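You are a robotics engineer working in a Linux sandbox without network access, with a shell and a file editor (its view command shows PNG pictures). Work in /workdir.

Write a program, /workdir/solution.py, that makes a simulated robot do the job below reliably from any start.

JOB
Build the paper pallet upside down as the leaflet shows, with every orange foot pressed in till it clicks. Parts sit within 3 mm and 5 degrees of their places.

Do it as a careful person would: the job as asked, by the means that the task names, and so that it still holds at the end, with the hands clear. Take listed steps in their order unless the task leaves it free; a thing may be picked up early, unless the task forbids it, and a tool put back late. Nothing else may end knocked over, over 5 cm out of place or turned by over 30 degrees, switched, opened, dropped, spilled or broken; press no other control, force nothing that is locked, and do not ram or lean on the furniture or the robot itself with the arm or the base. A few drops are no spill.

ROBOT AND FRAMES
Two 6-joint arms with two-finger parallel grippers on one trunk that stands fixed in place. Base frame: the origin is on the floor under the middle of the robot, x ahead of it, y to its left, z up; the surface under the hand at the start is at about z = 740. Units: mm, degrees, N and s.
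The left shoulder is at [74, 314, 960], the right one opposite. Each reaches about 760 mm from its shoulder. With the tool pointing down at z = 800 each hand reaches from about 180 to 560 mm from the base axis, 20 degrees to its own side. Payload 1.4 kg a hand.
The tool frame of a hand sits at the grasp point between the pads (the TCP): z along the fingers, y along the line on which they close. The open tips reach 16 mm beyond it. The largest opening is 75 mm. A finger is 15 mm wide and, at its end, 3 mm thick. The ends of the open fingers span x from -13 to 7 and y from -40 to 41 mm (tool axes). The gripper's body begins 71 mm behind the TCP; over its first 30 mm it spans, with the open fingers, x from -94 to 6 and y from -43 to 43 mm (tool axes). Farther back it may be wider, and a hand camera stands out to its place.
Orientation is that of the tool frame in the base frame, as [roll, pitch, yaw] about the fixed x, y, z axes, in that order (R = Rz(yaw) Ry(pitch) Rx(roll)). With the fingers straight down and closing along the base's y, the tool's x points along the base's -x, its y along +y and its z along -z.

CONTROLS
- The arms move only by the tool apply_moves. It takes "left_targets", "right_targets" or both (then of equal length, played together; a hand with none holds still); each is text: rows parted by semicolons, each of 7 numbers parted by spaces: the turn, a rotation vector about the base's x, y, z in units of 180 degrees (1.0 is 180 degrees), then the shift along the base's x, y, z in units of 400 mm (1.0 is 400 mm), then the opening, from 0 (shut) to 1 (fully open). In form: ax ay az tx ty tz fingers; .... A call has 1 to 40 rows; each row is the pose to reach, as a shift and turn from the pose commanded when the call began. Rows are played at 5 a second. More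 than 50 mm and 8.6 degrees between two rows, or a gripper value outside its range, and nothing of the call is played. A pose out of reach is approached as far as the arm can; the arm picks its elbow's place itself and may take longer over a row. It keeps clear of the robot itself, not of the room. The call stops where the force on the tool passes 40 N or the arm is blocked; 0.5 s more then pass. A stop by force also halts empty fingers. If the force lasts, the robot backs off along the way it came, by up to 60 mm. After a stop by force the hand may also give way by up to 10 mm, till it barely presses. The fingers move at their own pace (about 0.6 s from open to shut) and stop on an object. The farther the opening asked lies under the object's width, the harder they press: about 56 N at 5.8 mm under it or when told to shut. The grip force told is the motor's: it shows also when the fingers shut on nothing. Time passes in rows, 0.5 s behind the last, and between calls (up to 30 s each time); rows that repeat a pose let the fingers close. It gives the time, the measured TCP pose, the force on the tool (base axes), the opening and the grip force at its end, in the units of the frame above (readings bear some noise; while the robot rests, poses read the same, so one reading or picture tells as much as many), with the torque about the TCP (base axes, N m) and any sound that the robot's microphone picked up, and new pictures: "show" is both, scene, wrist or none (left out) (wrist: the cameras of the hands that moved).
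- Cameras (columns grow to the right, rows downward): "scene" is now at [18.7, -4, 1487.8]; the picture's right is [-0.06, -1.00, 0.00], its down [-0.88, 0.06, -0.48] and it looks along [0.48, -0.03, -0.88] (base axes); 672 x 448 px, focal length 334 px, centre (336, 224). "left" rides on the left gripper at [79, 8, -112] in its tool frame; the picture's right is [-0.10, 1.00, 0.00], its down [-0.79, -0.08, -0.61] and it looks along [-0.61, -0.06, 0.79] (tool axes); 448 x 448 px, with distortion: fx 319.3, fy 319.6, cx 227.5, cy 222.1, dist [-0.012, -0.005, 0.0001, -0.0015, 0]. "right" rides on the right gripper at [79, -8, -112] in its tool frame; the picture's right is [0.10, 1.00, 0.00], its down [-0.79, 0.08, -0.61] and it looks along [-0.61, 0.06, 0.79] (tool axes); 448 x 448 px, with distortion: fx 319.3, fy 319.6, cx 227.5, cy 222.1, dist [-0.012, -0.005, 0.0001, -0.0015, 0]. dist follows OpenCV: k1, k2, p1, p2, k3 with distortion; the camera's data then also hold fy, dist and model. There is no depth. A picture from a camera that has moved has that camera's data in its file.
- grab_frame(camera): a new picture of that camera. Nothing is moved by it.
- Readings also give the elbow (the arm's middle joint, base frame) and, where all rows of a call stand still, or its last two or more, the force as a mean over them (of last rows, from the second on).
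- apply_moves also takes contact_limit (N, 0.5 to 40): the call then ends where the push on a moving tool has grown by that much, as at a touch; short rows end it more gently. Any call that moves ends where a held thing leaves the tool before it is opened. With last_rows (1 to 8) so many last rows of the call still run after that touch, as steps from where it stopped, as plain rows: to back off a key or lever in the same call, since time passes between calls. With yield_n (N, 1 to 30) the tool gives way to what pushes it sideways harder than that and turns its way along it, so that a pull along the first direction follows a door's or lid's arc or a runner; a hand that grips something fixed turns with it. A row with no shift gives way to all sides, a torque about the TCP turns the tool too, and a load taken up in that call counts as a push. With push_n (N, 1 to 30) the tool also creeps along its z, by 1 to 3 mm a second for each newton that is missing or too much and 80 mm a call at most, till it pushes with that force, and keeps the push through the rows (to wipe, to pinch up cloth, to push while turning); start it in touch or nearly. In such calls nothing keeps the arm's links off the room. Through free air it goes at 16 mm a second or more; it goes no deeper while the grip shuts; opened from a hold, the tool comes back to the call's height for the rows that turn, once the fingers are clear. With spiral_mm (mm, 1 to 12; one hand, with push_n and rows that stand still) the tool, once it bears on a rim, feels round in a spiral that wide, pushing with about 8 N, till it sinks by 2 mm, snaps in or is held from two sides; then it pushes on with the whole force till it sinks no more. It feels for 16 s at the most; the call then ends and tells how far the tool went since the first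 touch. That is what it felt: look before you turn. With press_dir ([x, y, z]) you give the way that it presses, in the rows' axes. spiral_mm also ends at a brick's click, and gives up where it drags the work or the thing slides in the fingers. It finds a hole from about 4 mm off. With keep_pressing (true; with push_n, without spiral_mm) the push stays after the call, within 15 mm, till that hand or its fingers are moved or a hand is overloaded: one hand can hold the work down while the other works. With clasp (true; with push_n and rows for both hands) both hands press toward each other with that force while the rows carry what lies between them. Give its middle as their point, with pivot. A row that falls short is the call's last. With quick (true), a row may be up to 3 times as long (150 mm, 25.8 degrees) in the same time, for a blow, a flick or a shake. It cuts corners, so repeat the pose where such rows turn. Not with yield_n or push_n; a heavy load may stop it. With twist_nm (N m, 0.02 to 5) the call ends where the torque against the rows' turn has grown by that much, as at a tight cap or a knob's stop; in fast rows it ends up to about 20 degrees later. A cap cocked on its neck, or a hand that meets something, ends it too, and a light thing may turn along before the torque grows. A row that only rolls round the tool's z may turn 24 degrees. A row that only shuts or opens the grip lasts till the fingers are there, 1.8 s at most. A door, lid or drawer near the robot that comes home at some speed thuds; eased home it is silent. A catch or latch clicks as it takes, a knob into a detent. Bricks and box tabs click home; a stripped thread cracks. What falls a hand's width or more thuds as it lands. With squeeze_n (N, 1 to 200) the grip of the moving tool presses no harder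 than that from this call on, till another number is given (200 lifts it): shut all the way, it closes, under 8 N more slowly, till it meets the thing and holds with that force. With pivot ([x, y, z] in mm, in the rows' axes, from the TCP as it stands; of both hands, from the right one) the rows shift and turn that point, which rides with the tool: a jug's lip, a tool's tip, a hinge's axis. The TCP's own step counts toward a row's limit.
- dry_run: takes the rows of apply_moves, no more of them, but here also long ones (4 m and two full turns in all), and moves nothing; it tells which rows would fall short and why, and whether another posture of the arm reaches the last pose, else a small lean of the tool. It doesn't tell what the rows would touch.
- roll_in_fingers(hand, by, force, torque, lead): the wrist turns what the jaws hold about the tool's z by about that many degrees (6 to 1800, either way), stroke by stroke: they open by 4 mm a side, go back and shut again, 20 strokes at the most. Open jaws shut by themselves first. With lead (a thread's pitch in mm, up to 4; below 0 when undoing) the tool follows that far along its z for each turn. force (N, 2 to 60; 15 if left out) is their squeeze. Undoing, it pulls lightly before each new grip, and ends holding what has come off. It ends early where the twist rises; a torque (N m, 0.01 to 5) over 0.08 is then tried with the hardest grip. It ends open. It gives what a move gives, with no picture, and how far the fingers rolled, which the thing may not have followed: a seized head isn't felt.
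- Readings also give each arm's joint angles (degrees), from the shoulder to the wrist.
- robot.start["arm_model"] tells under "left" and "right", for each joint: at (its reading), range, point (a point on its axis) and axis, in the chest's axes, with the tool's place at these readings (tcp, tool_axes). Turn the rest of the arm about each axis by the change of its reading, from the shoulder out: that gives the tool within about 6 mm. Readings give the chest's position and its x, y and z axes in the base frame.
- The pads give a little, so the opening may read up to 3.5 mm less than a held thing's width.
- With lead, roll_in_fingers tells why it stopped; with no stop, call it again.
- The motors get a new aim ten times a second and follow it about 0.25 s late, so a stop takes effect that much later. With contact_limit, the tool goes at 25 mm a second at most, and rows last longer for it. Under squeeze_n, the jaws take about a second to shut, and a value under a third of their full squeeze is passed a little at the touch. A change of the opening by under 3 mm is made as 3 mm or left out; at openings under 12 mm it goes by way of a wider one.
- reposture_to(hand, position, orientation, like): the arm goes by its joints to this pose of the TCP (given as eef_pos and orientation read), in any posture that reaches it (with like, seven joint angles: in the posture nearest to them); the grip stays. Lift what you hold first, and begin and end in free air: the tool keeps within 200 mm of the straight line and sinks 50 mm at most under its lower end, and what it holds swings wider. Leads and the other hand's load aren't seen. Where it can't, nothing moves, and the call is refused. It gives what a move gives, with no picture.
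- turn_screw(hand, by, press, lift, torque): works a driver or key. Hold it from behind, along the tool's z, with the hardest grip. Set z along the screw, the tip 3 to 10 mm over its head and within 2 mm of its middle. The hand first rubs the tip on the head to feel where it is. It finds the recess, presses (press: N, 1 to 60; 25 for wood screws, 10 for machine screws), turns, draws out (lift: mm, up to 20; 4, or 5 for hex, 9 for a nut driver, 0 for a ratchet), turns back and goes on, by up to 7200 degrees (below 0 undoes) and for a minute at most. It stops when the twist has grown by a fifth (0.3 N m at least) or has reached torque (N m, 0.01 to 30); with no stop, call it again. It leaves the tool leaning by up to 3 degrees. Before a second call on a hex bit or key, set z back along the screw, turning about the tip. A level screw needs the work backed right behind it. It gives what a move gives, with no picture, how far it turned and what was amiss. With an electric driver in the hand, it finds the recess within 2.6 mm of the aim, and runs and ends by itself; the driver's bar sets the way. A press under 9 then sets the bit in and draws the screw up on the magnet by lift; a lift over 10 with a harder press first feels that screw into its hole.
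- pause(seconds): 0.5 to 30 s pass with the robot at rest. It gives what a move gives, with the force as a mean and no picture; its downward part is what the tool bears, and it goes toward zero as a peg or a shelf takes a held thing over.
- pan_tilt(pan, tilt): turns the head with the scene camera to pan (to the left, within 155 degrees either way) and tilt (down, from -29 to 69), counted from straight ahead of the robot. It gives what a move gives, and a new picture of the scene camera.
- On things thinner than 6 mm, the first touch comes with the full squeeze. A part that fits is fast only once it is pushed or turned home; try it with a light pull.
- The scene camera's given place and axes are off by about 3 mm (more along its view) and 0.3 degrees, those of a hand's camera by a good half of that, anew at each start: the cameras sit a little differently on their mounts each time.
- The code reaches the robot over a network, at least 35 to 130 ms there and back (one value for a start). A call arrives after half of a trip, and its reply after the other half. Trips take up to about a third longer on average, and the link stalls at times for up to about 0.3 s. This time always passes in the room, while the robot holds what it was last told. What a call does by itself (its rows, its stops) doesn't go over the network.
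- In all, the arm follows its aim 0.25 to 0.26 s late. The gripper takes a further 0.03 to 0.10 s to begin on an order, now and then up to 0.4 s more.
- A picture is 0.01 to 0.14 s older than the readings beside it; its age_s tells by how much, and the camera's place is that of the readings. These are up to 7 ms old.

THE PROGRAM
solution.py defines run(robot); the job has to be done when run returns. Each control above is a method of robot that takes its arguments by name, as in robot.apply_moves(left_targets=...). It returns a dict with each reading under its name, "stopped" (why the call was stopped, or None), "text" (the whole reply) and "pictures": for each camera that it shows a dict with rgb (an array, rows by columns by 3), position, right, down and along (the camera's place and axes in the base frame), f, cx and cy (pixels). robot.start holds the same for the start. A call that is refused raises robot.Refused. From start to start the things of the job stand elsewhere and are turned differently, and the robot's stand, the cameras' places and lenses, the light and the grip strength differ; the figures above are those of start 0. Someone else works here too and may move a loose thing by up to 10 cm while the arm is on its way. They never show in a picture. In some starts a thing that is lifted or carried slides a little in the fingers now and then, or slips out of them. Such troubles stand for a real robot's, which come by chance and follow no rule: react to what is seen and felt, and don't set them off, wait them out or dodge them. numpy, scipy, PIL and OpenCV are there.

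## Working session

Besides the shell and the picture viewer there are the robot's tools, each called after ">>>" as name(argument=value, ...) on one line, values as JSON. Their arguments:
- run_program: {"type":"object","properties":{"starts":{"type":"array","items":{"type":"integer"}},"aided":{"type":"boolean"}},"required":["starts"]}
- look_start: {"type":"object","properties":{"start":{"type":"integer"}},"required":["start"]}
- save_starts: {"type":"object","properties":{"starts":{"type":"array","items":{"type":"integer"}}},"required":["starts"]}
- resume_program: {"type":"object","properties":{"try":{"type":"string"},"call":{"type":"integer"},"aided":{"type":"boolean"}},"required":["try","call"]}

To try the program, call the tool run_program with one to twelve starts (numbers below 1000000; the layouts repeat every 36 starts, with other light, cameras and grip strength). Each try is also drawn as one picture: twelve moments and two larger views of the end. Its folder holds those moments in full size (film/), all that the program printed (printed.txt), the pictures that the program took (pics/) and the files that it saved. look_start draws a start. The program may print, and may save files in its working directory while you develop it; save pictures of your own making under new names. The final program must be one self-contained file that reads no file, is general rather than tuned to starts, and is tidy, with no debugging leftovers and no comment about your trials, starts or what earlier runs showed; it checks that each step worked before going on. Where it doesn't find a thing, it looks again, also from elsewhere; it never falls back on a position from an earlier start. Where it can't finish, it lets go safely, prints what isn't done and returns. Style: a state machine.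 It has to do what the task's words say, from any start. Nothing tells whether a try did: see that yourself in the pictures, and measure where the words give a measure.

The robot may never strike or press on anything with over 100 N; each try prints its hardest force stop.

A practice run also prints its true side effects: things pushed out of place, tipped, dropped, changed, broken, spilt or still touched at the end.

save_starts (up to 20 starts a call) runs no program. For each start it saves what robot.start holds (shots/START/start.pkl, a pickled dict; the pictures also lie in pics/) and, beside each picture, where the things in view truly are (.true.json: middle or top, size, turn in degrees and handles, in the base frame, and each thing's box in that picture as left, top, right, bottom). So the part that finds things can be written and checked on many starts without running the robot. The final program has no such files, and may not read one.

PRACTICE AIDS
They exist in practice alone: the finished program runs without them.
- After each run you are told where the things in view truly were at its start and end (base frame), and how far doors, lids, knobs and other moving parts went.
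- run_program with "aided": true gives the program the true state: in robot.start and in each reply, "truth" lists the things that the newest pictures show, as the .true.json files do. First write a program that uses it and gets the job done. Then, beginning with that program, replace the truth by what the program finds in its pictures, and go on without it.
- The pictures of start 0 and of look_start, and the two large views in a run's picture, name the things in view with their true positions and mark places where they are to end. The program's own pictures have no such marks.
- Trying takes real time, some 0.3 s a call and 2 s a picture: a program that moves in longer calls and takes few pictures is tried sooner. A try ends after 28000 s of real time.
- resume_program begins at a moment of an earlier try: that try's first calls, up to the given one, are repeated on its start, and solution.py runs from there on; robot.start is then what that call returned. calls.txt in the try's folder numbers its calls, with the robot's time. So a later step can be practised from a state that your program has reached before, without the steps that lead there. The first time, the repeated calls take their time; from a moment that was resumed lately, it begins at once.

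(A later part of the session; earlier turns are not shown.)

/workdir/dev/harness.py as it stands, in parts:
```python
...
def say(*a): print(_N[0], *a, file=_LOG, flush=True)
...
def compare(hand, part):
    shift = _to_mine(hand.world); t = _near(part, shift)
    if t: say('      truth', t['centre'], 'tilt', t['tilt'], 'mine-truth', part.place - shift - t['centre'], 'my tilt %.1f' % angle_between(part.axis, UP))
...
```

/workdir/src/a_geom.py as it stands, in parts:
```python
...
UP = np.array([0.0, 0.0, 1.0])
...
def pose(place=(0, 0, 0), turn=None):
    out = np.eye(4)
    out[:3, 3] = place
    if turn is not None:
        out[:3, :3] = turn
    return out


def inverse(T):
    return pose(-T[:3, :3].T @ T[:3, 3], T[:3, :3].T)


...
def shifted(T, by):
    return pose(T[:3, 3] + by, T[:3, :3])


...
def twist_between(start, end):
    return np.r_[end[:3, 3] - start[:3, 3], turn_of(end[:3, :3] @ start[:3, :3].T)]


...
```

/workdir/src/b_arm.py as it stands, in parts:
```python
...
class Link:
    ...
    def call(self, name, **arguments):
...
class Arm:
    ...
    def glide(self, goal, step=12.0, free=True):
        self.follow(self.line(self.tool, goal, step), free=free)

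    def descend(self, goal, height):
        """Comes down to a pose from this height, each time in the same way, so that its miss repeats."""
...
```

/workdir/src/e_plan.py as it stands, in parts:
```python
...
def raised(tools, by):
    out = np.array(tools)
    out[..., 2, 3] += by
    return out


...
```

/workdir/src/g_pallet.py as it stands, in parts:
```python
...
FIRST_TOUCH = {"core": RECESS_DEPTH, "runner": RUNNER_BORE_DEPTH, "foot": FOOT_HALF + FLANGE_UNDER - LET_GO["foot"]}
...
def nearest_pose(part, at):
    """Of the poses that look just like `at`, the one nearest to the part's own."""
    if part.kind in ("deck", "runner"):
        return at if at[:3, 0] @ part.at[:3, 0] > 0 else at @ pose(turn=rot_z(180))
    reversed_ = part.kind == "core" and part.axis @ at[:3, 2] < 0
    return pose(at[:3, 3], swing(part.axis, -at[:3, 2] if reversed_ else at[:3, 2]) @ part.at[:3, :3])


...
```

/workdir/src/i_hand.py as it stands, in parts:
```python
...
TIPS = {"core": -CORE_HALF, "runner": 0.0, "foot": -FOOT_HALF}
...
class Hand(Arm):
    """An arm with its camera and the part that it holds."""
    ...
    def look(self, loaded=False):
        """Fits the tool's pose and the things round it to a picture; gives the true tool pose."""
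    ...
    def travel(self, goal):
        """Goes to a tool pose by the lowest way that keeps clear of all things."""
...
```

```bash
cd /workdir && cat src/i_hand.py src/j_job.py dev/harness.py
```

```text
# -------------------------------------------------------------------- hand

PARKED = np.array([-75.0, 0, 95, 85, 90, -30])
SQUEEZE = 25.0
TIPS = {"core": -CORE_HALF, "runner": 0.0, "foot": -FOOT_HALF}
WIDE = (10, 6, 4, 3, 2, 2)


class Hand(Arm):
    """An arm with its camera and the part that it holds."""

    def __init__(self, link, side, world):
        super().__init__(link, side)
        self.world = world
        self.held = self.hold = self.sight = None

    @property
    def obstacles(self):
        return [thing for thing in self.world.things if thing is not self.held] + ROBOT_BODY

    def view(self):
        """A picture from the hand with the gripper masked, and the camera's pose on the tool."""
        view, tool = self.link.view(self.side), self.tool
        mount = inverse(self.read_pose()) @ view.camera
        view.camera = tool @ mount
        finger = [(x, y, z) for z, back, front, inner, outer in finger_rows(self.width)
                  for x in (back, front + 1) for y in (inner - 2, outer + 2)]
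        finger += [(x, self.width / 2 + y, FINGER_END + 2) for x in (-7, 7) for y in (-2, 5)]
        body = [(x, y, z) for x in (-96, 8) for y in (-62, 62) for z in (-62, -90)]
        for solid in (finger, np.array(finger) * [1, -1, 1], body):
            paint(view.free, view.pixels(carry(tool, solid)), 0)
        return view, mount

    def follow_held(self, view):
        """Fits the held part's pose between the fingers, then masks it."""
        part, tool = self.held, self.tool
        axes = np.kron(np.eye(2), tool[:3, :3].T)
        spreads = ([1.5, 2, 1.5, 0.7, 1.5, 0.7], [10 if part.kind == "runner" else 6, 2, 6, 3, 10, 3])
        part.at = tool @ self.hold
        best_fit(view, part, [Freedom([part], tool[:3, 3], axes * np.c_[spread]) for spread in spreads], self.world.things)
        self.hold = inverse(tool) @ part.at
        mask = np.zeros_like(view.free)
        for hull in part.hulls():
            paint(mask, view.pixels(hull), 1)
        view.free[widened(mask, 2) > 0] = 0

    def look(self, loaded=False):
        """Fits the tool's pose and the things round it to a picture; gives the true tool pose."""
        view, mount = self.view()
        world, tool = self.world, self.tool
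        if self.held:
            self.follow_held(view)
        doubt = self.calibration.doubt(self.q, self.way) + loaded * np.diag([1.5, 1.5, 2.5, 0.3, 0.3, 0.3]) ** 2
        camera = Freedom(None, tool[:3, 3], np.linalg.cholesky(doubt).T)
        parts = [part for part in world.parts if part is not self.held and np.linalg.norm(part.place - tool[:3, 3]) < 300]
        screens = [thing for thing in world.things if thing is not self.held and thing not in [world.deck] + parts]
        for attempt in range(3):
            freedoms = [Freedom.level([part], *((0.7, 0.3) if part in world.seated() else (3, 3))) for part in parts]
            fit = Fit(view, [world.deck] + parts, [camera] + freedoms, screens)
            (fit.search() if np.trace(doubt[:3, :3]) > 60 else fit).refine(WIDE)
            wrong = [part for part, shown in zip(parts, fit.shown[1:]) if shown > 3 and fit.count(part) < 0.55 * shown]
            if not wrong or attempt == 2:
                break
            fit.undo()
            parts, screens = [part for part in parts if part not in wrong], screens + wrong
        seen, self.sight = view.camera @ inverse(mount), fit
        note("look", view, fit)  #DEV
        say("   look", " ".join("%s%d/%d" % (p.kind[0], m, s) for p, m, s in zip(fit.parts, fit.matched, fit.shown) if s), twist_between(tool, seen))  #DEV
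        if fit.contradicts(world.deck):
            fit.undo()
            raise Mishap("the deck is not where it was")
        if not loaded:
            self.calibration.learn(self.q, self.way, seen, fit.covariance(camera))
        if self.held:
            self.held.at = seen @ self.hold
        return seen

    def inspect(self, part):
        """Fits a part to the last picture, allowing that it is raised or tilted; tells whether it is there."""
        tilt = 2 if part.kind == "runner" else 6
        freedoms = [Freedom.level([part], 1.5, 0.7, 0.5), Freedom.level([part], 3, 2, 4, tilt),
                    Freedom.level([part], 7, 4, 5, 2 * tilt)]
        return best_fit(self.sight.view, part, freedoms[part.kind == "runner":], self.world.things) > 0.6

    def find(self, part):
        """Makes sure where a loose part lies; one that is not there is forgotten."""
        self.look()
        if part in self.sight.parts and self.sight.share(part) > 0.7:
            return
        world = self.world
        others = [thing for thing in world.things if thing is not part]
        survey = Survey(self.sight.view, world.outline)
        found, quality = survey.likeliest(part.kind, survey.evidence(part.kind, others), world.ground(part.place), others)
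        say("   refound", quality, found and (found.place, found.axis))  #DEV
        if quality > 0.72:
            part.at = nearest_pose(part, found.at)
        elif not self.inspect(part):
            world.forget(part)
            raise Mishap("a %s is not where it was" % part.kind)

    def travel(self, goal):
        """Goes to a tool pose by the lowest way that keeps clear of all things."""
        balls = hand_balls(self.side, max(self.width, self.opening))
        if self.held:
            load = part_balls(self.held)
            balls = np.vstack([balls, np.c_[carry(self.hold, load[:, :3]), load[:, 3]]])
        start, ways = self.tool, []
        for level in min(start[2, 3], goal[2, 3]) + np.arange(0, 301, 30):
            first, last = (raised(end, max(0.0, level - end[2, 3])) for end in (start, goal))
            rise, sink = self.line(start, first, 25), self.line(last, goal, 20)
            over = self.calibration.joints(last)
            path = np.clip([self.q] + rise + list(np.linspace(rise[-1], over, 24)) + sink, JOINT_LOW + 2, JOINT_HIGH - 2)
            tools = np.array([self.calibration.tool(q) for q in path])
            gaps = clearance(tools, balls, self.obstacles)
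            run = np.r_[0, np.cumsum(np.linalg.norm(np.diff(tools[:, :3, 3], axis=0), axis=1))]
            wanted = np.minimum(22, np.minimum(gaps[0] + 0.15 * run, gaps[-1] + 0.15 * (run[-1] - run)))
            ways.append(((gaps - wanted).min(), np.vstack([path[1:len(rise) + 2], path[[-len(sink) - 1]], path[-len(sink) - 1:]])))
            if ways[-1][0] > -2:
                break
        lack, path = max(ways, key=lambda way: way[0])
        if lack < -2: say("   tight way", round(lack, 1))  #DEV
        if lack < -18:
            raise Mishap("the %s arm finds no clear way" % self.side)
        self.follow(path, rest=2)

    def park(self):
        if np.abs(self.q - PARKED).max() > 5:
            self.travel(self.calibration.tool(PARKED))
        if self.held:
            self.held.at = self.tool @ self.hold

    def approach(self, goal, within):
        """Goes in to a pose, and once more with its miss taken off if it comes to rest too far from it."""
        start = self.tool
        self.glide(goal, 6, free=False)
        miss = goal[:3, 3] - self.tool[:3, 3]
        say("   approach", miss)  #DEV
        if np.linalg.norm(miss) > within:
            self.glide(nudged(goal, 0.6 * twist_between(goal, start)), 8, free=False)
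            self.glide(shifted(goal, np.clip(miss, -6, 6)), 6, free=False)
            say("   again", goal[:3, 3] - self.tool[:3, 3])  #DEV

    def take(self, transfer):
        """Grips and lifts a part."""
        part, grasp, planned = transfer.part, transfer.grasp, transfer.part.at
        grip = inverse(planned) @ transfer.take
        self.opening = grasp.opening
        self.travel(backed_off(transfer.take))
        self.find(part)
        goal, change = part.at @ grip, twist_between(planned, part.at)
        gap = clearance(np.array([goal, backed_off(goal, 0.35)]), hand_balls(self.side, self.opening), self.obstacles).min()
        say("   found", change, "gap", round(gap, 1))  #DEV
        if np.linalg.norm(change[:3]) > 20 or np.linalg.norm(change[3:]) > 15 or gap < -3:
            raise Mishap("a %s lies otherwise than planned" % part.kind)
        self.glide(backed_off(goal, 0.35))
        self.look()
        self.approach(part.at @ grip, 3.0)
        self.grip(0, 6, squeeze_n=SQUEEZE)
        say("   gripped", self.width)  #DEV
        if not grasp.width - 7 < self.width < grasp.width + 5 + abs(grasp.skew) / 3:
            self.let_go(grasp.opening)
            raise Mishap("the fingers missed a %s" % part.kind)
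        self.held, self.hold = part, inverse(self.tool) @ part.at
        self.hold = nudged(self.hold, np.r_[0, -self.hold[1, 3], 0, 0, 0, 0] * (not grasp.skew))
        self.glide(raised(self.tool, 70))
        self.look()

    def let_go(self, opening):
        self.grip(opening)
        self.held = None
        self.glide(backed_off(self.tool))

    def set_down(self, goal, put, opening):
        """Puts the held part down on a level surface, much as planned."""
        part = self.held
        self.travel(raised(put, 45))
        self.look()
        rest = Part(part.kind, put @ self.hold)
        if abs(goal[2, 2]) > 0.9:
            rest.at = nearest_pose(rest, goal)
        floor = Part(part.kind, goal).bottom
        rest.at = raised(rest.at, floor - rest.bottom)
        for sink in (3, 8):
            self.glide(raised(rest.at, -sink) @ inverse(self.hold), 5, free=False)
            self.look(loaded=True)
            say("   down", twist_between(rest.at, part.at), round(part.bottom - floor, 1))  #DEV
            if part.bottom < floor + 2:
                break
        part.at = part.at_rest(floor)
        self.let_go(opening)

    def seat(self, slot, put):
        """Brings the held part into its slot, trying again with each miss taken off; tells whether it is in."""
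        part, touch = self.held, FIRST_TOUCH[slot.kind]
        self.travel(raised(put, touch + 45))
        self.look()
        tip, offset = pose(TIPS[part.kind] * UP), np.zeros(6)
        steered = np.array([1, 1, 0, 0, 0, part.kind == "runner"])
        for attempt in range(9):
            depth = touch + 6 if attempt == 0 else touch - 8 if part.kind == "foot" else -3
            wanted = raised(nearest_pose(part, slot.aim), depth) @ tip
            command = nudged(wanted, offset) @ inverse(self.hold @ tip)
            joints = self.calibration.joints(command)
            self.descend(command, touch + 22 - depth)
            seen = self.look(loaded=attempt > 0)
            error = twist_between(self.calibration.tool(joints) @ self.hold @ tip, seen @ self.hold @ tip)
            heights = slot.heights(part)
            say("   peck", attempt, "miss", twist_between(wanted, part.at @ tip), "error", error, heights, self.force)  #DEV
            compare(self, part)  #DEV
            if error[2] > (touch + 12 if attempt else 10):
                return False
            if attempt and heights.max() < touch - 3:
                break
            offset += (-error - offset) * (0.65 * steered if attempt else 1)
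        else:
            return False
        if part.kind == "foot":
            self.glide(raised(command, -depth), 6, free=False)
        return True

    def press(self, slot, tool):
        """Presses a foot with the shut fingers, harder and harder till it clicks; tells whether it did."""
        touch = inverse(slot.part.at) @ tool
        self.opening = 0
        self.travel(backed_off(tool, 0.6))
        self.look()
        tool = slot.part.at @ touch
        self.glide(raised(tool, 22))
        self.approach(raised(tool, 7), 3.5)
        self.glide(raised(self.tool, -10), 3, free=False)
        light, heard = self.aim, len(self.link.sounds)
        for force in range(12, 37, 4):
            self.play([light + self.bearing(force)] * 2)
            say("   force", force, self.force)  #DEV
            if "snap" in self.link.sounds[heard:] or np.linalg.norm(self.force) > 34:
                break
        self.play([light] * 2)
        self.glide(backed_off(tool, 0.6))
        return self.link.sounds[heard:][-1:] == ["snap"]

    def pull(self, transfer):
        """Draws the deck along with the shut fingers in one of its holes."""
        self.opening = 0
        self.travel(raised(transfer.take, 70))
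        self.look()
        self.glide(raised(transfer.take, 35))
        self.approach(raised(transfer.take, 20), 3.0)
        self.glide(transfer.take, 5, free=False)
        self.glide(transfer.put, 4, free=False)
        back = 8 * unit(transfer.take[:3, 3] - transfer.put[:3, 3])
        self.glide(shifted(self.tool, back), 4, free=False)
        self.glide(raised(self.tool, 80))


# --------------------------------------------------------------------- job

MOST_TRANSFERS, MOST_MISHAPS, MOST_PRESSES = 70, 30, 3
HEAD_POSES = [(0, 58), (-20, 52), (20, 52)]


class Job:
    """The state machine: each state does one step, checks it, and gives the next state."""

    def __init__(self, robot):
        self.troubles = (Mishap, robot.Refused)
        self.link, self.world = Link(robot), World()
        self.hands = [Hand(self.link, side, self.world) for side in SIDES]
        self.planner = Planner(self.hands, self.world)
        self.transfer = self.origin = None
        self.uncalibrated, self.deck_placed = list(self.hands), False
        self.transfers = self.mishaps = self.searches = 0

    def run(self):
        state = self.prepare
        while state:
            say("==", state.__name__)  #DEV
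            try:
                state = state()
            except self.troubles as trouble:
                print("Trouble:", trouble)
                say("TROUBLE", trouble)  #DEV
                self.mishaps += 1
                spare = MOST_MISHAPS - self.mishaps
                state = self.recover if spare > 0 else self.give_up if spare > -3 else self.report

    def prepare(self):
        for hand in self.hands:
            hand.follow([PARKED], rest=2)
        self.link.call("pan_tilt", pan=HEAD_POSES[0][0], tilt=HEAD_POSES[0][1])
        return self.survey

    def survey(self):
        """With both arms out of the way, sees where everything lies."""
        for hand in self.hands:
            hand.park()
        if not self.world.update(self.link.view("scene"), [hand.held for hand in self.hands]):
            raise Mishap("the deck is not to be seen")
        compare_world(self.world)  #DEV
        if any(hand.held for hand in self.hands):
            return self.set_aside
        return self.calibrate if self.uncalibrated else self.plan

    def calibrate(self):
        """Learns from pictures of the deck where each hand truly is."""
        while self.uncalibrated:
            hand = self.uncalibrated[-1]
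            side, hand.calibration = SIDES[hand.side], Calibration(hand.side)
            for x, y, z, yaw, pitch in ((-100, 80, 220, -20, 0), (-50, 150, 190, -70, 10), (-40, 60, 150, 10, 0)):
                hand.travel(pose(self.world.deck.place + [x, side * y, z], rot_z(side * yaw) @ rot_y(pitch) @ DOWN))
                hand.look()
            hand.park()
            self.uncalibrated.pop()
        return self.plan

    def plan(self):
        slots = [slot for slot in self.world.slots if slot.part is None]
        if not slots:
            return self.press
        if not self.deck_placed:
            self.deck_placed, self.transfer = True, self.planner.deck_shift()
            if self.transfer:
                return self.pull_deck
        self.transfers += 1
        if self.transfers > MOST_TRANSFERS:
            return self.give_up
        self.transfer = t = self.planner.next_transfer([slot for slot in slots if slot.kind == slots[0].kind])
        if t: say("PLAN", t.part.kind, t.arm.side, t.part.place, "->", t.goal[:3, 3], "slot" if t.slot else "", "a%d l%d s%d k%d" % (t.grasp.along, t.grasp.lean, t.grasp.short, t.grasp.skew), round(t.cost, 1))  #DEV
        return self.take if self.transfer else self.give_up

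    def pull_deck(self):
        self.transfer.arm.pull(self.transfer)
        return self.survey

    def take(self):
        transfer = self.transfer
        transfer.part.failures += 1
        self.origin = transfer.part.at
        transfer.arm.take(transfer)
        return self.seat if transfer.slot else self.set_down

    def set_down(self):
        transfer = self.transfer
        transfer.arm.set_down(transfer.goal, transfer.put, transfer.grasp.opening)
        transfer.part.failures -= 1
        if transfer.grasp not in GRASPS[transfer.part.kind]:
            self.planner.fetched.append(transfer.part)
        return self.survey

    def seat(self):
        hand, slot, part = self.transfer.arm, self.transfer.slot, self.transfer.part
        if not hand.seat(slot, self.transfer.put):
            raise Mishap("a %s does not go in" % part.kind)
        part.at = slot.settled(part)
        hand.let_go(self.transfer.grasp.opening)
        return self.check

    def check(self):
        """Sees whether the part that was let go sits in its slot."""
        hand, slot, part = self.transfer.arm, self.transfer.slot, self.transfer.part
        hand.look()
        if not hand.inspect(part):
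            self.world.forget(part)
            raise Mishap("a %s is not where it was let go" % part.kind)
        compare(hand, part)  #DEV
        if not slot.holds(part):
            raise Mishap("a %s does not sit in its place" % part.kind)
        part.at = slot.settled(part)
        slot.fill(part)
        return self.survey

    def press(self):
        slots = [slot for slot in self.world.slots if slot.kind == "foot" and not slot.clicked and slot.presses < MOST_PRESSES]
        if not slots:
            return self.finish
        slot = min(slots, key=lambda slot: (slot.presses, -slot.at[1, 3]))
        slot.presses += 1
        choice = self.planner.press(slot)
        if choice:
            hand, tool = choice
            for other in self.hands:
                if other is not hand:
                    other.park()
            slot.clicked = hand.press(slot, tool)
            say("PRESSED", slot.at[:3, 3], slot.clicked, self.link.sounds)  #DEV
        return self.press

    def recover(self):
        """Lifts the hands clear, and forgets a part that has left the fingers."""
        for hand in self.hands:
            if hand.held and hand.width < self.transfer.grasp.width - 9:
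                self.world.forget(hand.held)
                hand.held = None
            if np.abs(hand.q - PARKED).max() > 5 and hand.tool[2, 3] < TABLE + 180:
                hand.glide(raised(hand.tool, 40))
        return self.survey

    def set_aside(self):
        """Frees a hand that still holds a part after a mishap."""
        hand, grasp = self.transfer.arm, self.transfer.grasp
        aside = self.planner.set_aside(hand, grasp)
        if aside:
            hand.set_down(aside.goal, aside.put, grasp.opening)
        else:
            hand.set_down(self.origin, self.transfer.take, grasp.opening)
        return self.survey if self.mishaps < MOST_MISHAPS else self.finish

    def give_up(self):
        return self.set_aside if any(hand.held for hand in self.hands) else self.finish

    def finish(self):
        for hand in self.hands:
            hand.park()
        self.link.view("scene")  #DEV
        compare_world(self.world)  #DEV
        return self.report

    def report(self):
        slots = self.world.slots
        lacks = ["%d of the %s parts not in place" % (count, kind) for kind in STEPS
                 for count in [COUNTS[kind] - sum(slot.kind == kind and slot.part is not None for slot in slots)] if count]
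        unclicked = sum(slot.kind == "foot" and not slot.clicked for slot in slots)
        lacks += ["%d feet not clicked in" % unclicked] * (unclicked > 0)
        print("Not done: " + ", ".join(lacks) if lacks else "The pallet is built, and all six feet clicked.")


def run(robot):
    Job(robot).run()


import pickle as _pickle, time as _time, traceback as _tb
np.set_printoptions(precision=1, suppress=True, linewidth=200)
_LOG = open('log.txt', 'w'); _N = [0]; _NOTES = []; _TRUTH = [None]; _T0 = _time.time(); _CALLS = []; _CAM = [None]
def say(*a): print(_N[0], *a, file=_LOG, flush=True)
def logcall(name, arguments, reply):
    _N[0] += 1
    if name == 'grab_frame': _TRUTH[0] = reply.get('truth'); _CAM[0] = arguments['camera']
    extra = {k: v for k, v in reply.items() if not k.startswith(('left_', 'right_', 'chest', 'head ')) and 'allow' not in k and 'mean force' not in k
             and k not in ('text', 'time', 'pictures', 'truth', 'taken', 'stops so far') and not k.startswith('stopped in') and v}
    if extra: say('   CALL', name, {k: v for k, v in arguments.items() if 'targets' not in k}, extra)
    _CALLS.append((name, arguments, {k: v for k, v in reply.items() if k not in ('pictures', 'text')}))
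def note(tag, view, fit):
    d = getattr(fit, 'debug', None)
    _NOTES.append(dict(n=_N[0], cam=_CAM[0], tag=tag, camera=view.camera.copy(), parts=[(p.kind, p.at.copy()) for p in fit.parts], free=np.packbits(view.free),
                       px=None if d is None else view.pixels(d[0]).astype(np.float32), found=None if d is None else d[4], off=None if d is None else d[5].astype(np.float32)))
_TDECK = [None]
def _to_mine(world):
    for t in _TRUTH[0] or []:
        if t['name'] == 'pallet deck': _TDECK[0] = t
    t = _TDECK[0]
    return np.zeros(3) if t is None else np.r_[world.deck.place[:2] - t['centre'][:2], 0]
def _near(part, shift):
    ts = [t for t in _TRUTH[0] or [] if t['name'] == 'pallet ' + part.kind]
    return min(ts, key=lambda t: np.linalg.norm(part.place - shift - t['centre'])) if ts else None
def compare(hand, part):
    shift = _to_mine(hand.world); t = _near(part, shift)
    if t: say('      truth', t['centre'], 'tilt', t['tilt'], 'mine-truth', part.place - shift - t['centre'], 'my tilt %.1f' % angle_between(part.axis, UP))
def compare_world(world):
    if not _TRUTH[0]: return
    shift = _to_mine(world); bad = []
    for p in world.parts:
        t = _near(p, shift)
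        if t is None or np.linalg.norm(p.place - shift - t['centre']) > 6: bad.append((p.kind, p.place.round().tolist(), t and (t['centre'], t['tilt'])))
    say('   world', _TDECK[0]['centre'], _TDECK[0]['yaw'], shift[:2], 'missing', [world.missing(k) for k in STEPS], 'bad', bad)
MOST_MISHAPS = 8
_run = run
def run(robot):
    try: _run(robot)
    except Exception: say(_tb.format_exc()); print(_tb.format_exc()[-600:])
    finally:
        _pickle.dump((_NOTES, _CALLS), open('notes.pkl', 'wb')); print('calls', _N[0], 'robot s', [c[2]['time'] for c in _CALLS if 'time' in c[2]][-1], 'real s', round(_time.time() - _T0), 'cpu', round(_time.process_time()))
```

```bash
cd /workdir && ls runs | tail -8 && grep -E "PLAN|peck|TROUBLE|truth|look|gripped" runs/017_start6/log.txt | cut -c1-210 | head -90
```

```text
013_start6
014_start6
014_start9
015_start6
016_start6
016_start9
017_start6
017_start9
6    look d184/184 [-4.3  8.6 -2.1  0.5 -1.3  0.1]
8    look d105/108 r49/50 [ 1.4 -0.4 -0.1  0.1 -0.1 -0.2]
10    look d83/88 r33/34 [ 0.2 -3.   0.3  0.  -0.3  0. ]
13    look d165/165 f73/77 [-3.3 -2.1 -1.8  0.1 -2.5  1.1]
15    look d106/107 f37/39 [ 0.2 -1.7 -1.4 -0.2  0.   0.1]
17    look d81/84 f26/30 c42/42 [1.8 2.2 0.5 0.  0.  0.2]
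18 PLAN core left [271.9 249.8 770. ] -> [275.4 117.6 780. ] slot a16 l0 s0 k0 0.1
20    look d20/20 f37/37 f44/47 c96/96 [-0.9  0.7  2.1  0.1  0.  -0.1]
22    look d16/16 f8/9 f16/16 f11/12 c93/97 [-0.7  0.   0.1  0.1  0.2 -0.1]
24    gripped 41.9
26    look d7/7 f0/1 f33/33 f34/34 [ 1.3 -0.2  0.6 -0.1 -0.3  0.1]
28    look d44/46 f27/28 f31/32 [ 0.3  0.9 -0.4  0.  -0.1  0.1]
30    look d22/26 f8/9 f23/23 [-0.   0.1 -0.3  0.   0.   0. ]
30    peck 0 miss [ 0.8  0.5  0.4  0.3 -0.   0.2] error [ 0.8  0.5  0.4  0.3 -0.1  0.2] [16.4 16.4] [0.5 0.5 0.6]
30       truth [278.0, 114.0, 798.0] tilt 0 mine-truth [ 0.2 -0.2 -1.6] my tilt 0.3
32    look d16/17 f2/2 f20/21 [ 0.8  1.  -1.4  0.  -0.  -0. ]
32    peck 1 miss [ 0.9  1.7 -0.2  0.7 -0.4 -0.1] error [ 1.4  2.   0.6  0.5 -0.1  0.1] [-3.2 -3.2] [0.6 1.4 4.7]
32       truth [277.0, 114.0, 780.0] tilt 0 mine-truth [ 1.1  0.8 -3.2] my tilt 0.8
35    look d31/31 f37/39 f19/19 f77/80 c42/45 [ 0.8  0.1  0.8 -0.1 -0.   0.1]
35       truth [277.0, 114.0, 780.0] tilt 0 mine-truth [-0.2 -0.8 -0.3] my tilt 0.0
37 PLAN core left [327.9 408.8 770. ] -> [283.1 -42.2 780. ] slot a16 l-8 s0 k0 0.1
39    look f12/13 f66/70 f36/38 c94/95 c95/96 c66/69 c91/91 [-1.7 -0.7 -0.  -0.5 -0.   0. ]
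41    look f15/16 f60/64 f22/23 c60/60 c93/96 c11/15 c60/60 [-0.  -0.1  0.2 -0.1  0.   0. ]
43    gripped 41.3
45    look f5/5 f65/68 f54/54 c96/97 c18/18 c33/34 [ 0.5 -0.   0.7 -0.  -0.2 -0. ]
47    look d59/62 [-0.3  0.2 -0.3  0.1 -0.  -0. ]
49    look d34/35 [ 2.3  1.1 -0.3  0.  -0.1  0.3]
49    peck 0 miss [ 1.5 -0.2  1.  -0.  -0.2  0.6] error [-0.8 -1.   0.9  0.  -0.1  0.3] [17. 17.] [ 0.8 -0.2  1.9]
49       truth [286.0, -45.0, 799.0] tilt 0 mine-truth [ 0.5 -1.5 -2. ] my tilt 0.2
51    look d17/17 [ 0.1  1.1 -0.7  0.1  0.  -0. ]
51    peck 1 miss [-0.4  4.   9.7  0.3  0.  -0.2] error [-1.2  3.  10.6  0.4 -0.1  0.1] [6.7 6.7] [0.5 1.1 7.5]
51       truth [284.0, -42.0, 790.0] tilt 0 mine-truth [ 0.7 -0.4 -3.3] my tilt 0.3
54    look d53/54 [-1.  -0.6  0.   0.  -0.  -0.2]
54       truth [285.0, -50.0, 785.0] tilt 15 mine-truth [ 1.  -1.3 -2.2] my tilt 15.5
54 TROUBLE a core does not sit in its place
57 PLAN core right [283.9 -47.2 782.8] -> [ 290.8 -202.   780. ] slot a16 l0 s0 k0 1.1
59    look d48/48 c36/43 c60/63 [ 1.1 -2.9 -1.2 -0.4  0.1  0.1]
61    look d40/40 c41/47 c37/40 [-0.5 -1.4 -1.5 -0.2  0.2 -0.1]
63    gripped 41.3
65    look d64/70 f32/41 c20/21 [ 0.6 -0.5  0.2 -0.  -0.1 -0. ]
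67    look d50/56 r8/8 [-0.6  0.4  0.5  0.1  0.   0. ]
69    look d42/45 r11/11 [ 0.5 -0.6 -0.4  0.   0.1 -0.2]
69    peck 0 miss [ 0.1  1.8  0.9  0.4 -0.2  0.1] error [-0.9  2.4  1.1  0.3 -0.   0.3] [16.9 16.9] [0.1 0.  1.7]
69       truth [293.0, -205.0, 799.0] tilt 0 mine-truth [-0.2  0.5 -2.1] my tilt 0.5
71    look d26/26 r13/15 [-0.4  0.5 -1.   0.1  0.1 -0. ]
71    peck 1 miss [-0.9 -0.7  8.1 -0.3  0.3 -0.2] error [-1.6  1.   9.5 -0.2  0.1  0.1] [5.1 5.1] [-1.6  0.4 11.8]
71       truth [293.0, -208.0, 789.0] tilt 1 mine-truth [-0.9  1.4 -3.9] my tilt 0.4
74    look d56/57 r10/10 [ 0.4  0.8  0.8  0.2 -0.1  0.1]
74 TROUBLE a core is not where it was let go
77 PLAN core left [337.5 518.9 770. ] -> [283.1 -42.2 780. ] slot a16 l-8 s0 k0 0.1
79    look c96/97 c79/80 c83/83 [-0.4 -0.7 -0.3 -0.3  0.1  0. ]
81    look c91/97 c7/8 c45/47 [-0.3 -0.2 -0.5 -0.1  0.1  0. ]
83    gripped 42.1
85    look c58/58 c80/81 [-0.1 -0.1  0.3 -0.  -0.  -0. ]
87    look d57/62 [-2.5 -1.   0.4 -0.   0.1 -0.3]
89    look d35/42 [ 3.8  1.7 -0.1  0.  -0.2  0.5]
89    peck 0 miss [ 6.   1.3 -0.2 -0.2 -0.4  0.7] error [ 1.6 -0.9 -0.1 -0.2 -0.3  0.1] [15.8 15.8] [1.2 1.1 2.2]
89       truth [291.0, -43.0, 797.0] tilt 0 mine-truth [-0.1 -1.9 -1.2] my tilt 0.5
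91    look d15/16 [-1.7 -0.  -0.2  0.   0.1 -0.1]
91    peck 1 miss [-1.4  2.3 10.   2.7  1.3  0.5] error [ 1.7 -0.3  9.6 -0.5 -0.6  0.7] [7.  6.9] [-0.8  1.   6.9]
91       truth [284.0, -45.0, 789.0] tilt 3 mine-truth [ 0.4 -0.4 -2. ] my tilt 3.0
93    look d24/25 [-0.   0.1  1.8 -0.3  0.   0.2]
93    peck 2 miss [-0.3  1.6  9.7  4.3  2.2  0.5] error [ 2.6 -1.4 10.3 -0.5 -0.4  0.7] [6.7 6.5] [-0.9  0.1  4.9]
93       truth [285.0, -45.0, 788.0] tilt 6 mine-truth [ 1.  -1.9 -1.4] my tilt 4.8
96    look d56/67 [-0.8 -1.1  0.2 -0.1  0.  -0.2]
96       truth [286.0, -50.0, 785.0] tilt 16 mine-truth [ 0.6 -2.4 -2.8] my tilt 15.3
96 TROUBLE a core does not sit in its place
99 PLAN core right [284.6 -48.2 782.2] -> [ 290.8 -202.   780. ] slot a16 l0 s0 k0 1.1
101    look d49/49 c39/42 c56/63 [-0.8 -1.  -0.7 -0.2  0.2  0.1]
103    look d40/40 c45/46 c40/42 [-0.3 -0.4 -0.6 -0.1  0.1 -0.1]
105    gripped 41.3
107    look d62/70 f28/39 c19/20 [ 0.4 -1.   0.1 -0.1 -0.  -0. ]
109    look d28/60 r11/11 [-0.3  1.2  0.2  0.2 -0.   0. ]
111    look d9/47 r9/9 [-1.8 -2.8 -1.7 -0.4  0.4 -0.1]
111 TROUBLE the deck is not where it was
116    look d57/63 f26/31 c29/34 [ 0.1 -1.3 -0.8 -0.2 -0.   0.1]
118    look d43/47 f22/27 c7/7 [ 0.8  0.1  2.2 -0.1 -0.  -0.1]
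120    look d41/51 f15/21 [ 0.5  0.9  2.6 -0.1 -0.3  0.1]
124 PLAN core right [289.  -51.  777.5] -> [ 274.5 -227.1  780. ] slot a16 l0 s0 k0 2.1
126    look d57/62 f16/18 c28/50 [-1.2 -1.  -1.4 -0.2  0.3  0. ]
128    look d44/49 c52/61 [-0.2 -1.4 -0.2 -0.2 -0.  -0.1]
130    gripped 41.3
132    look d61/65 f20/20 c0/1 [ 0.2  0.2  0.5  0.  -0.1  0.2]
134    look d40/69 r33/41 [ 0.6 -0.1  0.5  0.1 -0.2 -0.1]
136    look d5/51 [-0.3  0.  -0.  -0.   0.   0. ]
136 TROUBLE the deck is not where it was
141    look d57/63 [-0.7 -0.5 -0.3 -0.1  0.1  0.1]
143    look d45/52 [ 0.7 -0.7  0.6 -0.  -0.2 -0. ]
145    look d40/49 [ 0.5 -0.6  0.9 -0.  -0.1 -0. ]
149 PLAN core right [295.4 -54.7 777.5] -> [ 253.6 -237.8  780. ] slot a16 l0 s0 k0 3.1
```

```bash
cd /workdir && cat dev/build.py dev/ov.py && cat > dev/x2.py <<'EOF'

def deck_truth():
    for t in _TRUTH[0] or []:
        if t['name'] == 'pallet deck': return t['centre'], t['yaw']
def trial_seat(self, slot, put):
    part, touch = self.held, FIRST_TOUCH[slot.kind]
    rng = np.random.default_rng(1)
    tip = pose(TIPS[part.kind] * UP)
    for trial in range(8):
        self.travel(raised(put, touch + 45)) if trial == 0 else self.glide(raised(put, touch + 45))
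        self.look()
        a = rng.uniform(0, 6.28); off = np.r_[np.cos(a), np.sin(a), 0] * 2.5
        wanted = shifted(raised(nearest_pose(part, slot.aim), touch + 5), off) @ tip
        command = wanted @ inverse(self.hold @ tip)
        self.descend(command, 17)
        self.look()
        say("   TRIAL", trial, "hover off", twist_between(nearest_pose(part, slot.aim) @ tip, part.at @ tip))
        spiral, push = [(5, 6), (10, 6)][trial % 2]
        t0 = self.link.reply['time']
        r = self.link.call("apply_moves", **{self.side + "_targets": "0 0 0 0 0 0 0; 0 0 0 0 0 0 0"}, push_n=push, spiral_mm=spiral, press_dir=[0, 0, -1])
        if trial == 0: say(r['text'])
        self.aim, self.aim_known = self.q + self.bias, False
        self.look(loaded=True)
        say("   RESULT", spiral, round(r['time'] - t0, 1), twist_between(nearest_pose(part, slot.aim) @ tip, part.at @ tip), self.force, deck_truth())
        compare(self, part)
        self.glide(raised(self.tool, 30))
    raise SystemExit
Hand.seat = trial_seat
_run2 = run
def run(robot):
    try: _run2(robot)
    except SystemExit: pass
EOF
python dev/build.py dev/x2.py
```

```text
import glob,sys,re
src=''.join(open(f).read() for f in sorted(glob.glob('/workdir/src/*.py')))
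if 'final' in sys.argv: src=''.join(l for l in src.splitlines(True) if '#DEV' not in l)
else: src+=open('/workdir/dev/harness.py').read()+''.join(open(f).read() for f in sys.argv[1:])
compile(src,'solution.py','exec'); open('/workdir/solution.py','w').write(src); print(len(src.splitlines()),'lines')
# usage: ov.py RUNDIR calls [scale] [raw]  -> dev/a.png with fitted edges
import sys,pickle,cv2,numpy as np,glob
d=sys.argv[1]; N,C=pickle.load(open(d+'/notes.pkl','rb')); sc=float(sys.argv[3]) if len(sys.argv)>3 else .66; raw='raw' in sys.argv
idx=[]
for t in sys.argv[2].split(','):
    a=t.split('-'); idx+=list(range(int(a[0]),int(a[-1])+1))
ims=[]
files=sorted([f for f in glob.glob(d+'/pics/*.png') if '/000_' not in f],key=lambda f:int(f.split('/')[-1].split('_')[0]))
FILES=dict(zip([k+1 for k,c in enumerate(C) if c[0] in('grab_frame','pan_tilt')],files))
for i in idx:
    for f in [FILES[i]] if i in FILES else []:
        im=cv2.imread(f)
        if 'scene' in f: im=cv2.resize(im[20:330,110:560],(448,448),interpolation=cv2.INTER_CUBIC)
        im=(255*(im/255)**.75).astype(np.uint8); im=cv2.resize(im,None,fx=sc,fy=sc,interpolation=cv2.INTER_AREA if sc<1 else cv2.INTER_CUBIC).copy()
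        last={n['tag']:n for n in N if n['n']==i}
        for n in last.values():
            if n['px'] is None or raw or 'scene' in f: continue
            for p,fo,o in zip(n['px'],n['found'],n['off']):
                c=(0,0,255) if not fo else (0,255,255) if abs(o)>1 else (255,255,0) if n['tag']!='look' else (0,255,0)
                cv2.circle(im,tuple(np.round(((p+.5)*sc-.5)*8).astype(int).tolist()),8,c,-1,cv2.LINE_AA,3)
        cv2.putText(im,str(i),(4,im.shape[0]-8),0,.55,(0,255,255),1); ims.append(im)
n=min(len(ims),int(1800/ims[0].shape[1]))
while len(ims)%n: ims.append(ims[0]*0)
cv2.imwrite('/workdir/dev/a.png',np.vstack([np.hstack(ims[i:i+n]) for i in range(0,len(ims),n)]))
2009 lines
```

>>> run_program(starts=[6,9], aided=true)

```text
start 6: the program ran to its end; ended at 610 s after 211 calls; force stops 0; side effects: pp core1 is still touched; picture: runs/018_start6/film.png
truly, at the start (base frame, mm): pallet deck middle [395.0, -41.0, 750.0], turned -88.0 degrees; pallet core middle [275.0, 246.0, 770.0], turned -22.0 degrees; pallet core middle [332.0, 405.0, 770.0], turned -172.0 degrees; pallet core middle [342.0, 514.0, 770.0], turned 121.0 degrees; pallet core middle [594.0, 46.0, 770.0], turned 95.0 degrees; pallet core middle [446.0, 451.0, 770.0], turned -96.0 degrees; pallet core middle [542.0, 434.0, 770.0], turned 37.0 degrees; pallet runner middle [413.0, -300.0, 748.0], turned -89.0 degrees; pallet runner middle [450.0, -422.0, 748.0], turned -90.0 degrees; pallet runner middle [384.0, -558.0, 748.0], turned 102.0 degrees; pallet foot middle [369.0, 208.0, 761.0], turned -103.0 degrees; pallet foot middle [508.0, 307.0, 761.0], turned -144.0 degrees; pallet foot middle [411.0, 313.0, 761.0], turned -89.0 degrees;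 pallet foot middle [256.0, 364.0, 761.0], turned 21.0 degrees; pallet foot middle [604.0, 260.0, 761.0], turned 134.0 degrees; pallet foot middle [638.0, 387.0, 761.0], turned -58.0 degrees
truly, at the end (base frame, mm): pallet deck middle [409.0, -42.0, 750.0], turned -89.0 degrees; pallet core middle [276.0, 241.0, 770.0], turned -16.0 degrees; pallet core middle [304.0, 127.0, 807.0], turned 149.0 degrees; pallet core middle [594.0, 46.0, 770.0], turned 95.0 degrees; pallet core middle [446.0, 451.0, 770.0], turned -96.0 degrees; pallet runner middle [413.0, -300.0, 748.0], turned -89.0 degrees; pallet runner middle [450.0, -422.0, 748.0], turned -90.0 degrees; pallet runner middle [384.0, -558.0, 748.0], turned 102.0 degrees; pallet foot middle [369.0, 208.0, 761.0], turned -103.0 degrees; pallet foot middle [508.0, 307.0, 761.0], turned -144.0 degrees; pallet foot middle [411.0, 313.0, 761.0], turned -89.0 degrees; pallet foot middle [256.0, 364.0, 761.0], turned 21.0 degrees; pallet foot middle [638.0, 387.0, 761.0], turned -58.0 degrees
Trouble: the deck is not where it was
Trouble: the deck is not where it was
calls 211 robot s 609.7 real s 363 cpu 21

start 9: the program ran to its end; ended at 252 s after 82 calls; force stops 0; side effects: pp core0 is still touched; picture: runs/018_start9/film.png
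truly, at the start (base frame, mm): pallet deck middle [375.0, -30.0, 750.0], turned -90.0 degrees; pallet core middle [273.0, 387.0, 770.0], turned -78.0 degrees; pallet core middle [203.0, 464.0, 770.0], turned -5.0 degrees; pallet core middle [590.0, 475.0, 770.0], turned -36.0 degrees; pallet core middle [210.0, 252.0, 770.0], turned 171.0 degrees; pallet core middle [421.0, 329.0, 770.0], turned -117.0 degrees; pallet core middle [586.0, 216.0, 770.0], turned 74.0 degrees; pallet runner middle [391.0, -289.0, 748.0], turned -86.0 degrees; pallet runner middle [371.0, -388.0, 748.0], turned -91.0 degrees; pallet runner middle [397.0, -535.0, 748.0], turned -120.0 degrees; pallet foot middle [293.0, 520.0, 761.0], turned -2.0 degrees; pallet foot middle [363.0, 439.0, 761.0], turned 118.0 degrees; pallet foot middle [328.0, 285.0, 761.0], turned -6.0 degrees; pallet foot middle [461.0, 223.0, 761.0], turned -123.0 degrees; pallet foot middle [654.0, 364.0, 761.0], turned 11.0 degrees; pallet foot middle [530.0, 364.0, 761.0], turned 65.0 degrees
truly, at the end (base frame, mm): pallet deck middle [377.0, -34.0, 750.0], turned -90.0 degrees; pallet core middle [276.0, 132.0, 809.0], turned -91.0 degrees; pallet core middle [203.0, 464.0, 770.0], turned -5.0 degrees; pallet core middle [590.0, 475.0, 770.0], turned -36.0 degrees; pallet core middle [210.0, 252.0, 770.0], turned 171.0 degrees; pallet core middle [421.0, 329.0, 770.0], turned -117.0 degrees; pallet core middle [586.0, 216.0, 770.0], turned 74.0 degrees; pallet runner middle [391.0, -289.0, 748.0], turned -86.0 degrees; pallet runner middle [371.0, -388.0, 748.0], turned -91.0 degrees; pallet runner middle [397.0, -535.0, 748.0], turned -120.0 degrees; pallet foot middle [293.0, 520.0, 761.0], turned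 -2.0 degrees; pallet foot middle [363.0, 439.0, 761.0], turned 118.0 degrees; pallet foot middle [328.0, 285.0, 761.0], turned -6.0 degrees; pallet foot middle [461.0, 223.0, 761.0], turned -123.0 degrees; pallet foot middle [654.0, 364.0, 761.0], turned 11.0 degrees
calls 82 robot s 251.5 real s 155 cpu 10
```

```bash
cd /workdir && grep -hE "TRIAL|RESULT|CALL|TROUBLE" runs/018_start9/log.txt | cut -c1-330 | head -26; grep -hE "TRIAL|RESULT|TROUBLE" runs/018_start6/log.txt | cut -c1-200 | head -44
```

```text
30    TRIAL 0 hover off [-2.7  1.7 16.3  0.  -0.2  0. ]
31    CALL apply_moves {'push_n': 6, 'spiral_mm': 5, 'press_dir': [0, 0, -1]} {'the left tool went since the first touch': [1.8, 1.5, 0.1]}
32    RESULT 5 17.9 [-5.4  1.3 12.  -0.8  2.5 -0. ] [-3.2  2.4  8.7] ([375.0, -30.0, 750.0], -90.0)
37    TRIAL 1 hover off [ 3.3  0.3 14.3  0.5 -0.9 -0. ]
38    CALL apply_moves {'push_n': 6, 'spiral_mm': 10, 'press_dir': [0, 0, -1]} {'the left tool went since the first touch': [1.7, -0.3, 0.6]}
39    RESULT 10 18.3 [ 1.7  0.6  0.4  2.2  1.5 -0. ] [-4.1  5.   9.4] ([375.0, -30.0, 750.0], -90.0)
44    TRIAL 2 hover off [ 0.7  3.4 14.1  0.3  0.1 -0. ]
45    CALL apply_moves {'push_n': 6, 'spiral_mm': 5, 'press_dir': [0, 0, -1]} {'the left tool went since the first touch': [0.7, 2.5, 0.2]}
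46    RESULT 5 17.7 [ 0.4  4.1 10.9 -0.5 -1.   0. ] [-3.6 -1.4  9.3] ([377.0, -33.0, 750.0], -90.0)
51    TRIAL 3 hover off [ 5.6  3.8 14.8  1.  -0.8  0. ]
52    CALL apply_moves {'push_n': 6, 'spiral_mm': 10, 'press_dir': [0, 0, -1]} {'the left tool went since the first touch': [0.9, 3.3, 1.0]}
53    RESULT 10 17.6 [ 7.7  5.7  9.  -0.7 -2.6  0. ] [-2.9 -2.2  6.6] ([377.0, -33.0, 750.0], -90.0)
58    TRIAL 4 hover off [ 0.9  6.5 13.6  0.9 -0.8  0. ]
59    CALL apply_moves {'push_n': 6, 'spiral_mm': 5, 'press_dir': [0, 0, -1]} {'the left tool went since the first touch': [1.6, 2.3, 0.2]}
60    RESULT 5 17.7 [0.5 9.9 9.2 1.4 1.  0. ] [-4.3  2.4  8.3] ([377.0, -32.0, 750.0], -90.0)
65    TRIAL 5 hover off [-1.6  1.9 14.   1.2 -1.   0. ]
66    CALL apply_moves {'push_n': 6, 'spiral_mm': 10, 'press_dir': [0, 0, -1]} {'the left tool went since the first touch': [2.0, 2.1, 0.1]}
67    RESULT 10 17.7 [-3.3  2.5 10.8 -0.6  2.5 -0. ] [-3.9  4.2  7.1] ([376.0, -33.0, 750.0], -90.0)
72    TRIAL 6 hover off [ 1.9  1.3 14.1  1.4 -0.7 -0. ]
73    CALL apply_moves {'push_n': 6, 'spiral_mm': 5, 'press_dir': [0, 0, -1]} {'the left tool went since the first touch': [1.3, -0.6, 0.3]}
74    RESULT 5 18.3 [ 0.8  1.9 -2.4  1.8  1.6 -0. ] [-0.7  5.4 11.1] ([376.0, -33.0, 750.0], -90.0)
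79    TRIAL 7 hover off [-3.1  2.3 15.2  0.5 -0.2 -0. ]
80    CALL apply_moves {'push_n': 6, 'spiral_mm': 10, 'press_dir': [0, 0, -1]} {'the left tool went since the first touch': [1.9, 2.6, 0.4]}
81    RESULT 10 17.7 [-5.3  2.3 13.5 -2.2  3.4  0. ] [-4.   2.7  8.3] ([376.0, -34.0, 750.0], -90.0)
30    TRIAL 0 hover off [-1.   1.1 13.8  0.4 -0.1  0. ]
32    RESULT 5 18.5 [ 1.1  2.3 -2.7 -1.6 -2.   0. ] [-2.3 -1.9  5.8] ([395.0, -41.0, 750.0], -88.0)
37    TRIAL 1 hover off [ 2.7  4.  13.3  0.9  0.1 -0. ]
39    RESULT 10 17.7 [  7.5   4.2  -0.4   9.6 -10.1  -0. ] [ 2.8 -0.4  4. ] ([394.0, -33.0, 750.0], -88.0)
44    TRIAL 2 hover off [-0.2  5.  13.9  1.5 -0.2 -0. ]
46    RESULT 5 18.0 [-1.   6.4  7.8  1.9  2.3  0. ] [-3.2  1.7  7.1] ([394.0, -34.0, 750.0], -88.0)
51    TRIAL 3 hover off [0.3 2.5 9.5 1.5 0.2 0. ]
53    RESULT 10 18.0 [ 1.   1.6 -0.3  2.1  2.3 -0. ] [-1.3  4.9 11.6] ([395.0, -32.0, 750.0], -89.0)
58 TROUBLE the deck is not where it was
83    TRIAL 0 hover off [-6.5 -4.3 11.  -1.7 -0.1  0. ]
85    RESULT 5 17.7 [ -3.6  -7.3   4.2 -16.    7.    0. ] [-1.8  1.3  4.8] ([397.0, -37.0, 750.0], -89.0)
90    TRIAL 1 hover off [ 1.   0.8 11.5 -0.4  0.2 -0. ]
92    RESULT 10 10.5 [-1.3 -0.5  1.8  1.9 -4.  -0. ] [-0.1 -0.6  3.1] ([399.0, -34.0, 750.0], -89.0)
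97    TRIAL 2 hover off [ 0.8  2.6 12.  -0.8  0.4  0. ]
99    RESULT 5 10.1 [-1.4 -0.5  0.7  1.2 -2.4 -0. ] [ 0.5 -0.2  3.4] ([400.0, -31.0, 750.0], -89.0)
104    TRIAL 3 hover off [ 1.  -1.9 13.4 -0.6  0.1 -0. ]
106    RESULT 10 18.4 [ 2.2 -0.8  1.1  0.6 -0.4 -0. ] [-0.3  5.8  4.8] ([402.0, -28.0, 750.0], -90.0)
111    TRIAL 4 hover off [-4.5  0.6 13.2 -0.7  0.7  0. ]
113    RESULT 5 17.7 [-6.1 -0.3 10.6 -1.7  1.7 -0. ] [-0.8  1.9  6.8] ([405.0, -32.0, 750.0], -89.0)
118    TRIAL 5 hover off [-3.9  0.4 12.1 -0.8 -2.9 -0. ]
120    RESULT 10 18.3 [ 3.5  6.4  1.5  2.5 -4.6 -0. ] [-3.   2.7  6.6] ([405.0, -29.0, 750.0], -89.0)
125    TRIAL 6 hover off [-3.3 -1.6 12.3 -0.7  1.3  0. ]
127    RESULT 5 17.7 [ 2.2 17.  14.7  6.9 -3.2  0. ] [2.8 1.  7.3] ([405.0, -35.0, 750.0], -89.0)
132 TROUBLE the deck is not where it was
159    TRIAL 0 hover off [-10.5   4.3  13.9   0.2  -0.9   0. ]
161    RESULT 5 17.7 [-10.8   5.8   8.5   1.2   0.4   0. ] [-2.4  3.   6.4] ([401.0, -38.0, 750.0], -88.0)
166    TRIAL 1 hover off [ 1.4  0.  12.9  1.1  0.3 -0. ]
168    RESULT 10 18.1 [ 0.8 -0.2  1.2  1.8  2.5  0. ] [-3.7  5.3  9.4] ([401.0, -38.0, 750.0], -88.0)
173    TRIAL 2 hover off [-1.8  4.7 13.5  1.4  0.5  0. ]
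175    RESULT 5 17.9 [-0.8  7.1  7.9  2.7  1.5 -0. ] [-3.6  2.5  7.7] ([406.0, -41.0, 750.0], -88.0)
180    TRIAL 3 hover off [ 1.6  3.1 12.6  1.6 -0.1 -0. ]
182    RESULT 10 18.5 [ 2.   2.  -1.4  1.6  2.   0. ] [-3.1  3.9  9.4] ([406.0, -41.0, 750.0], -88.0)
187    TRIAL 4 hover off [-4.4  6.4 12.9  1.6  0.4 -0. ]
189    RESULT 5 17.8 [-4.1  7.9  7.5  2.2  2.  -0. ] [-2.7  2.7  7.8] ([409.0, -42.0, 750.0], -89.0)
194    TRIAL 5 hover off [-3.5  6.  11.5  2.   0.4 -0. ]
196    RESULT 10 17.7 [-4.   8.   6.9  0.8  2.8  0. ] [-3.6  1.4  8. ] ([408.0, -42.0, 750.0], -89.0)
201    TRIAL 6 hover off [ 1.5  0.9 12.3  1.4  0.  -0. ]
203    RESULT 5 18.3 [ 0.7  2.1 -1.6  1.   1.2  0. ] [-3.   3.   8.8] ([408.0, -42.0, 750.0], -89.0)
208    TRIAL 7 hover off [-2.   4.3 13.5  1.2  0.  -0. ]
210    RESULT 10 17.7 [-3.8  7.   8.5 -0.3  2.7 -0. ] [-4.8  2.1  9. ] ([409.0, -42.0, 750.0], -89.0)
```

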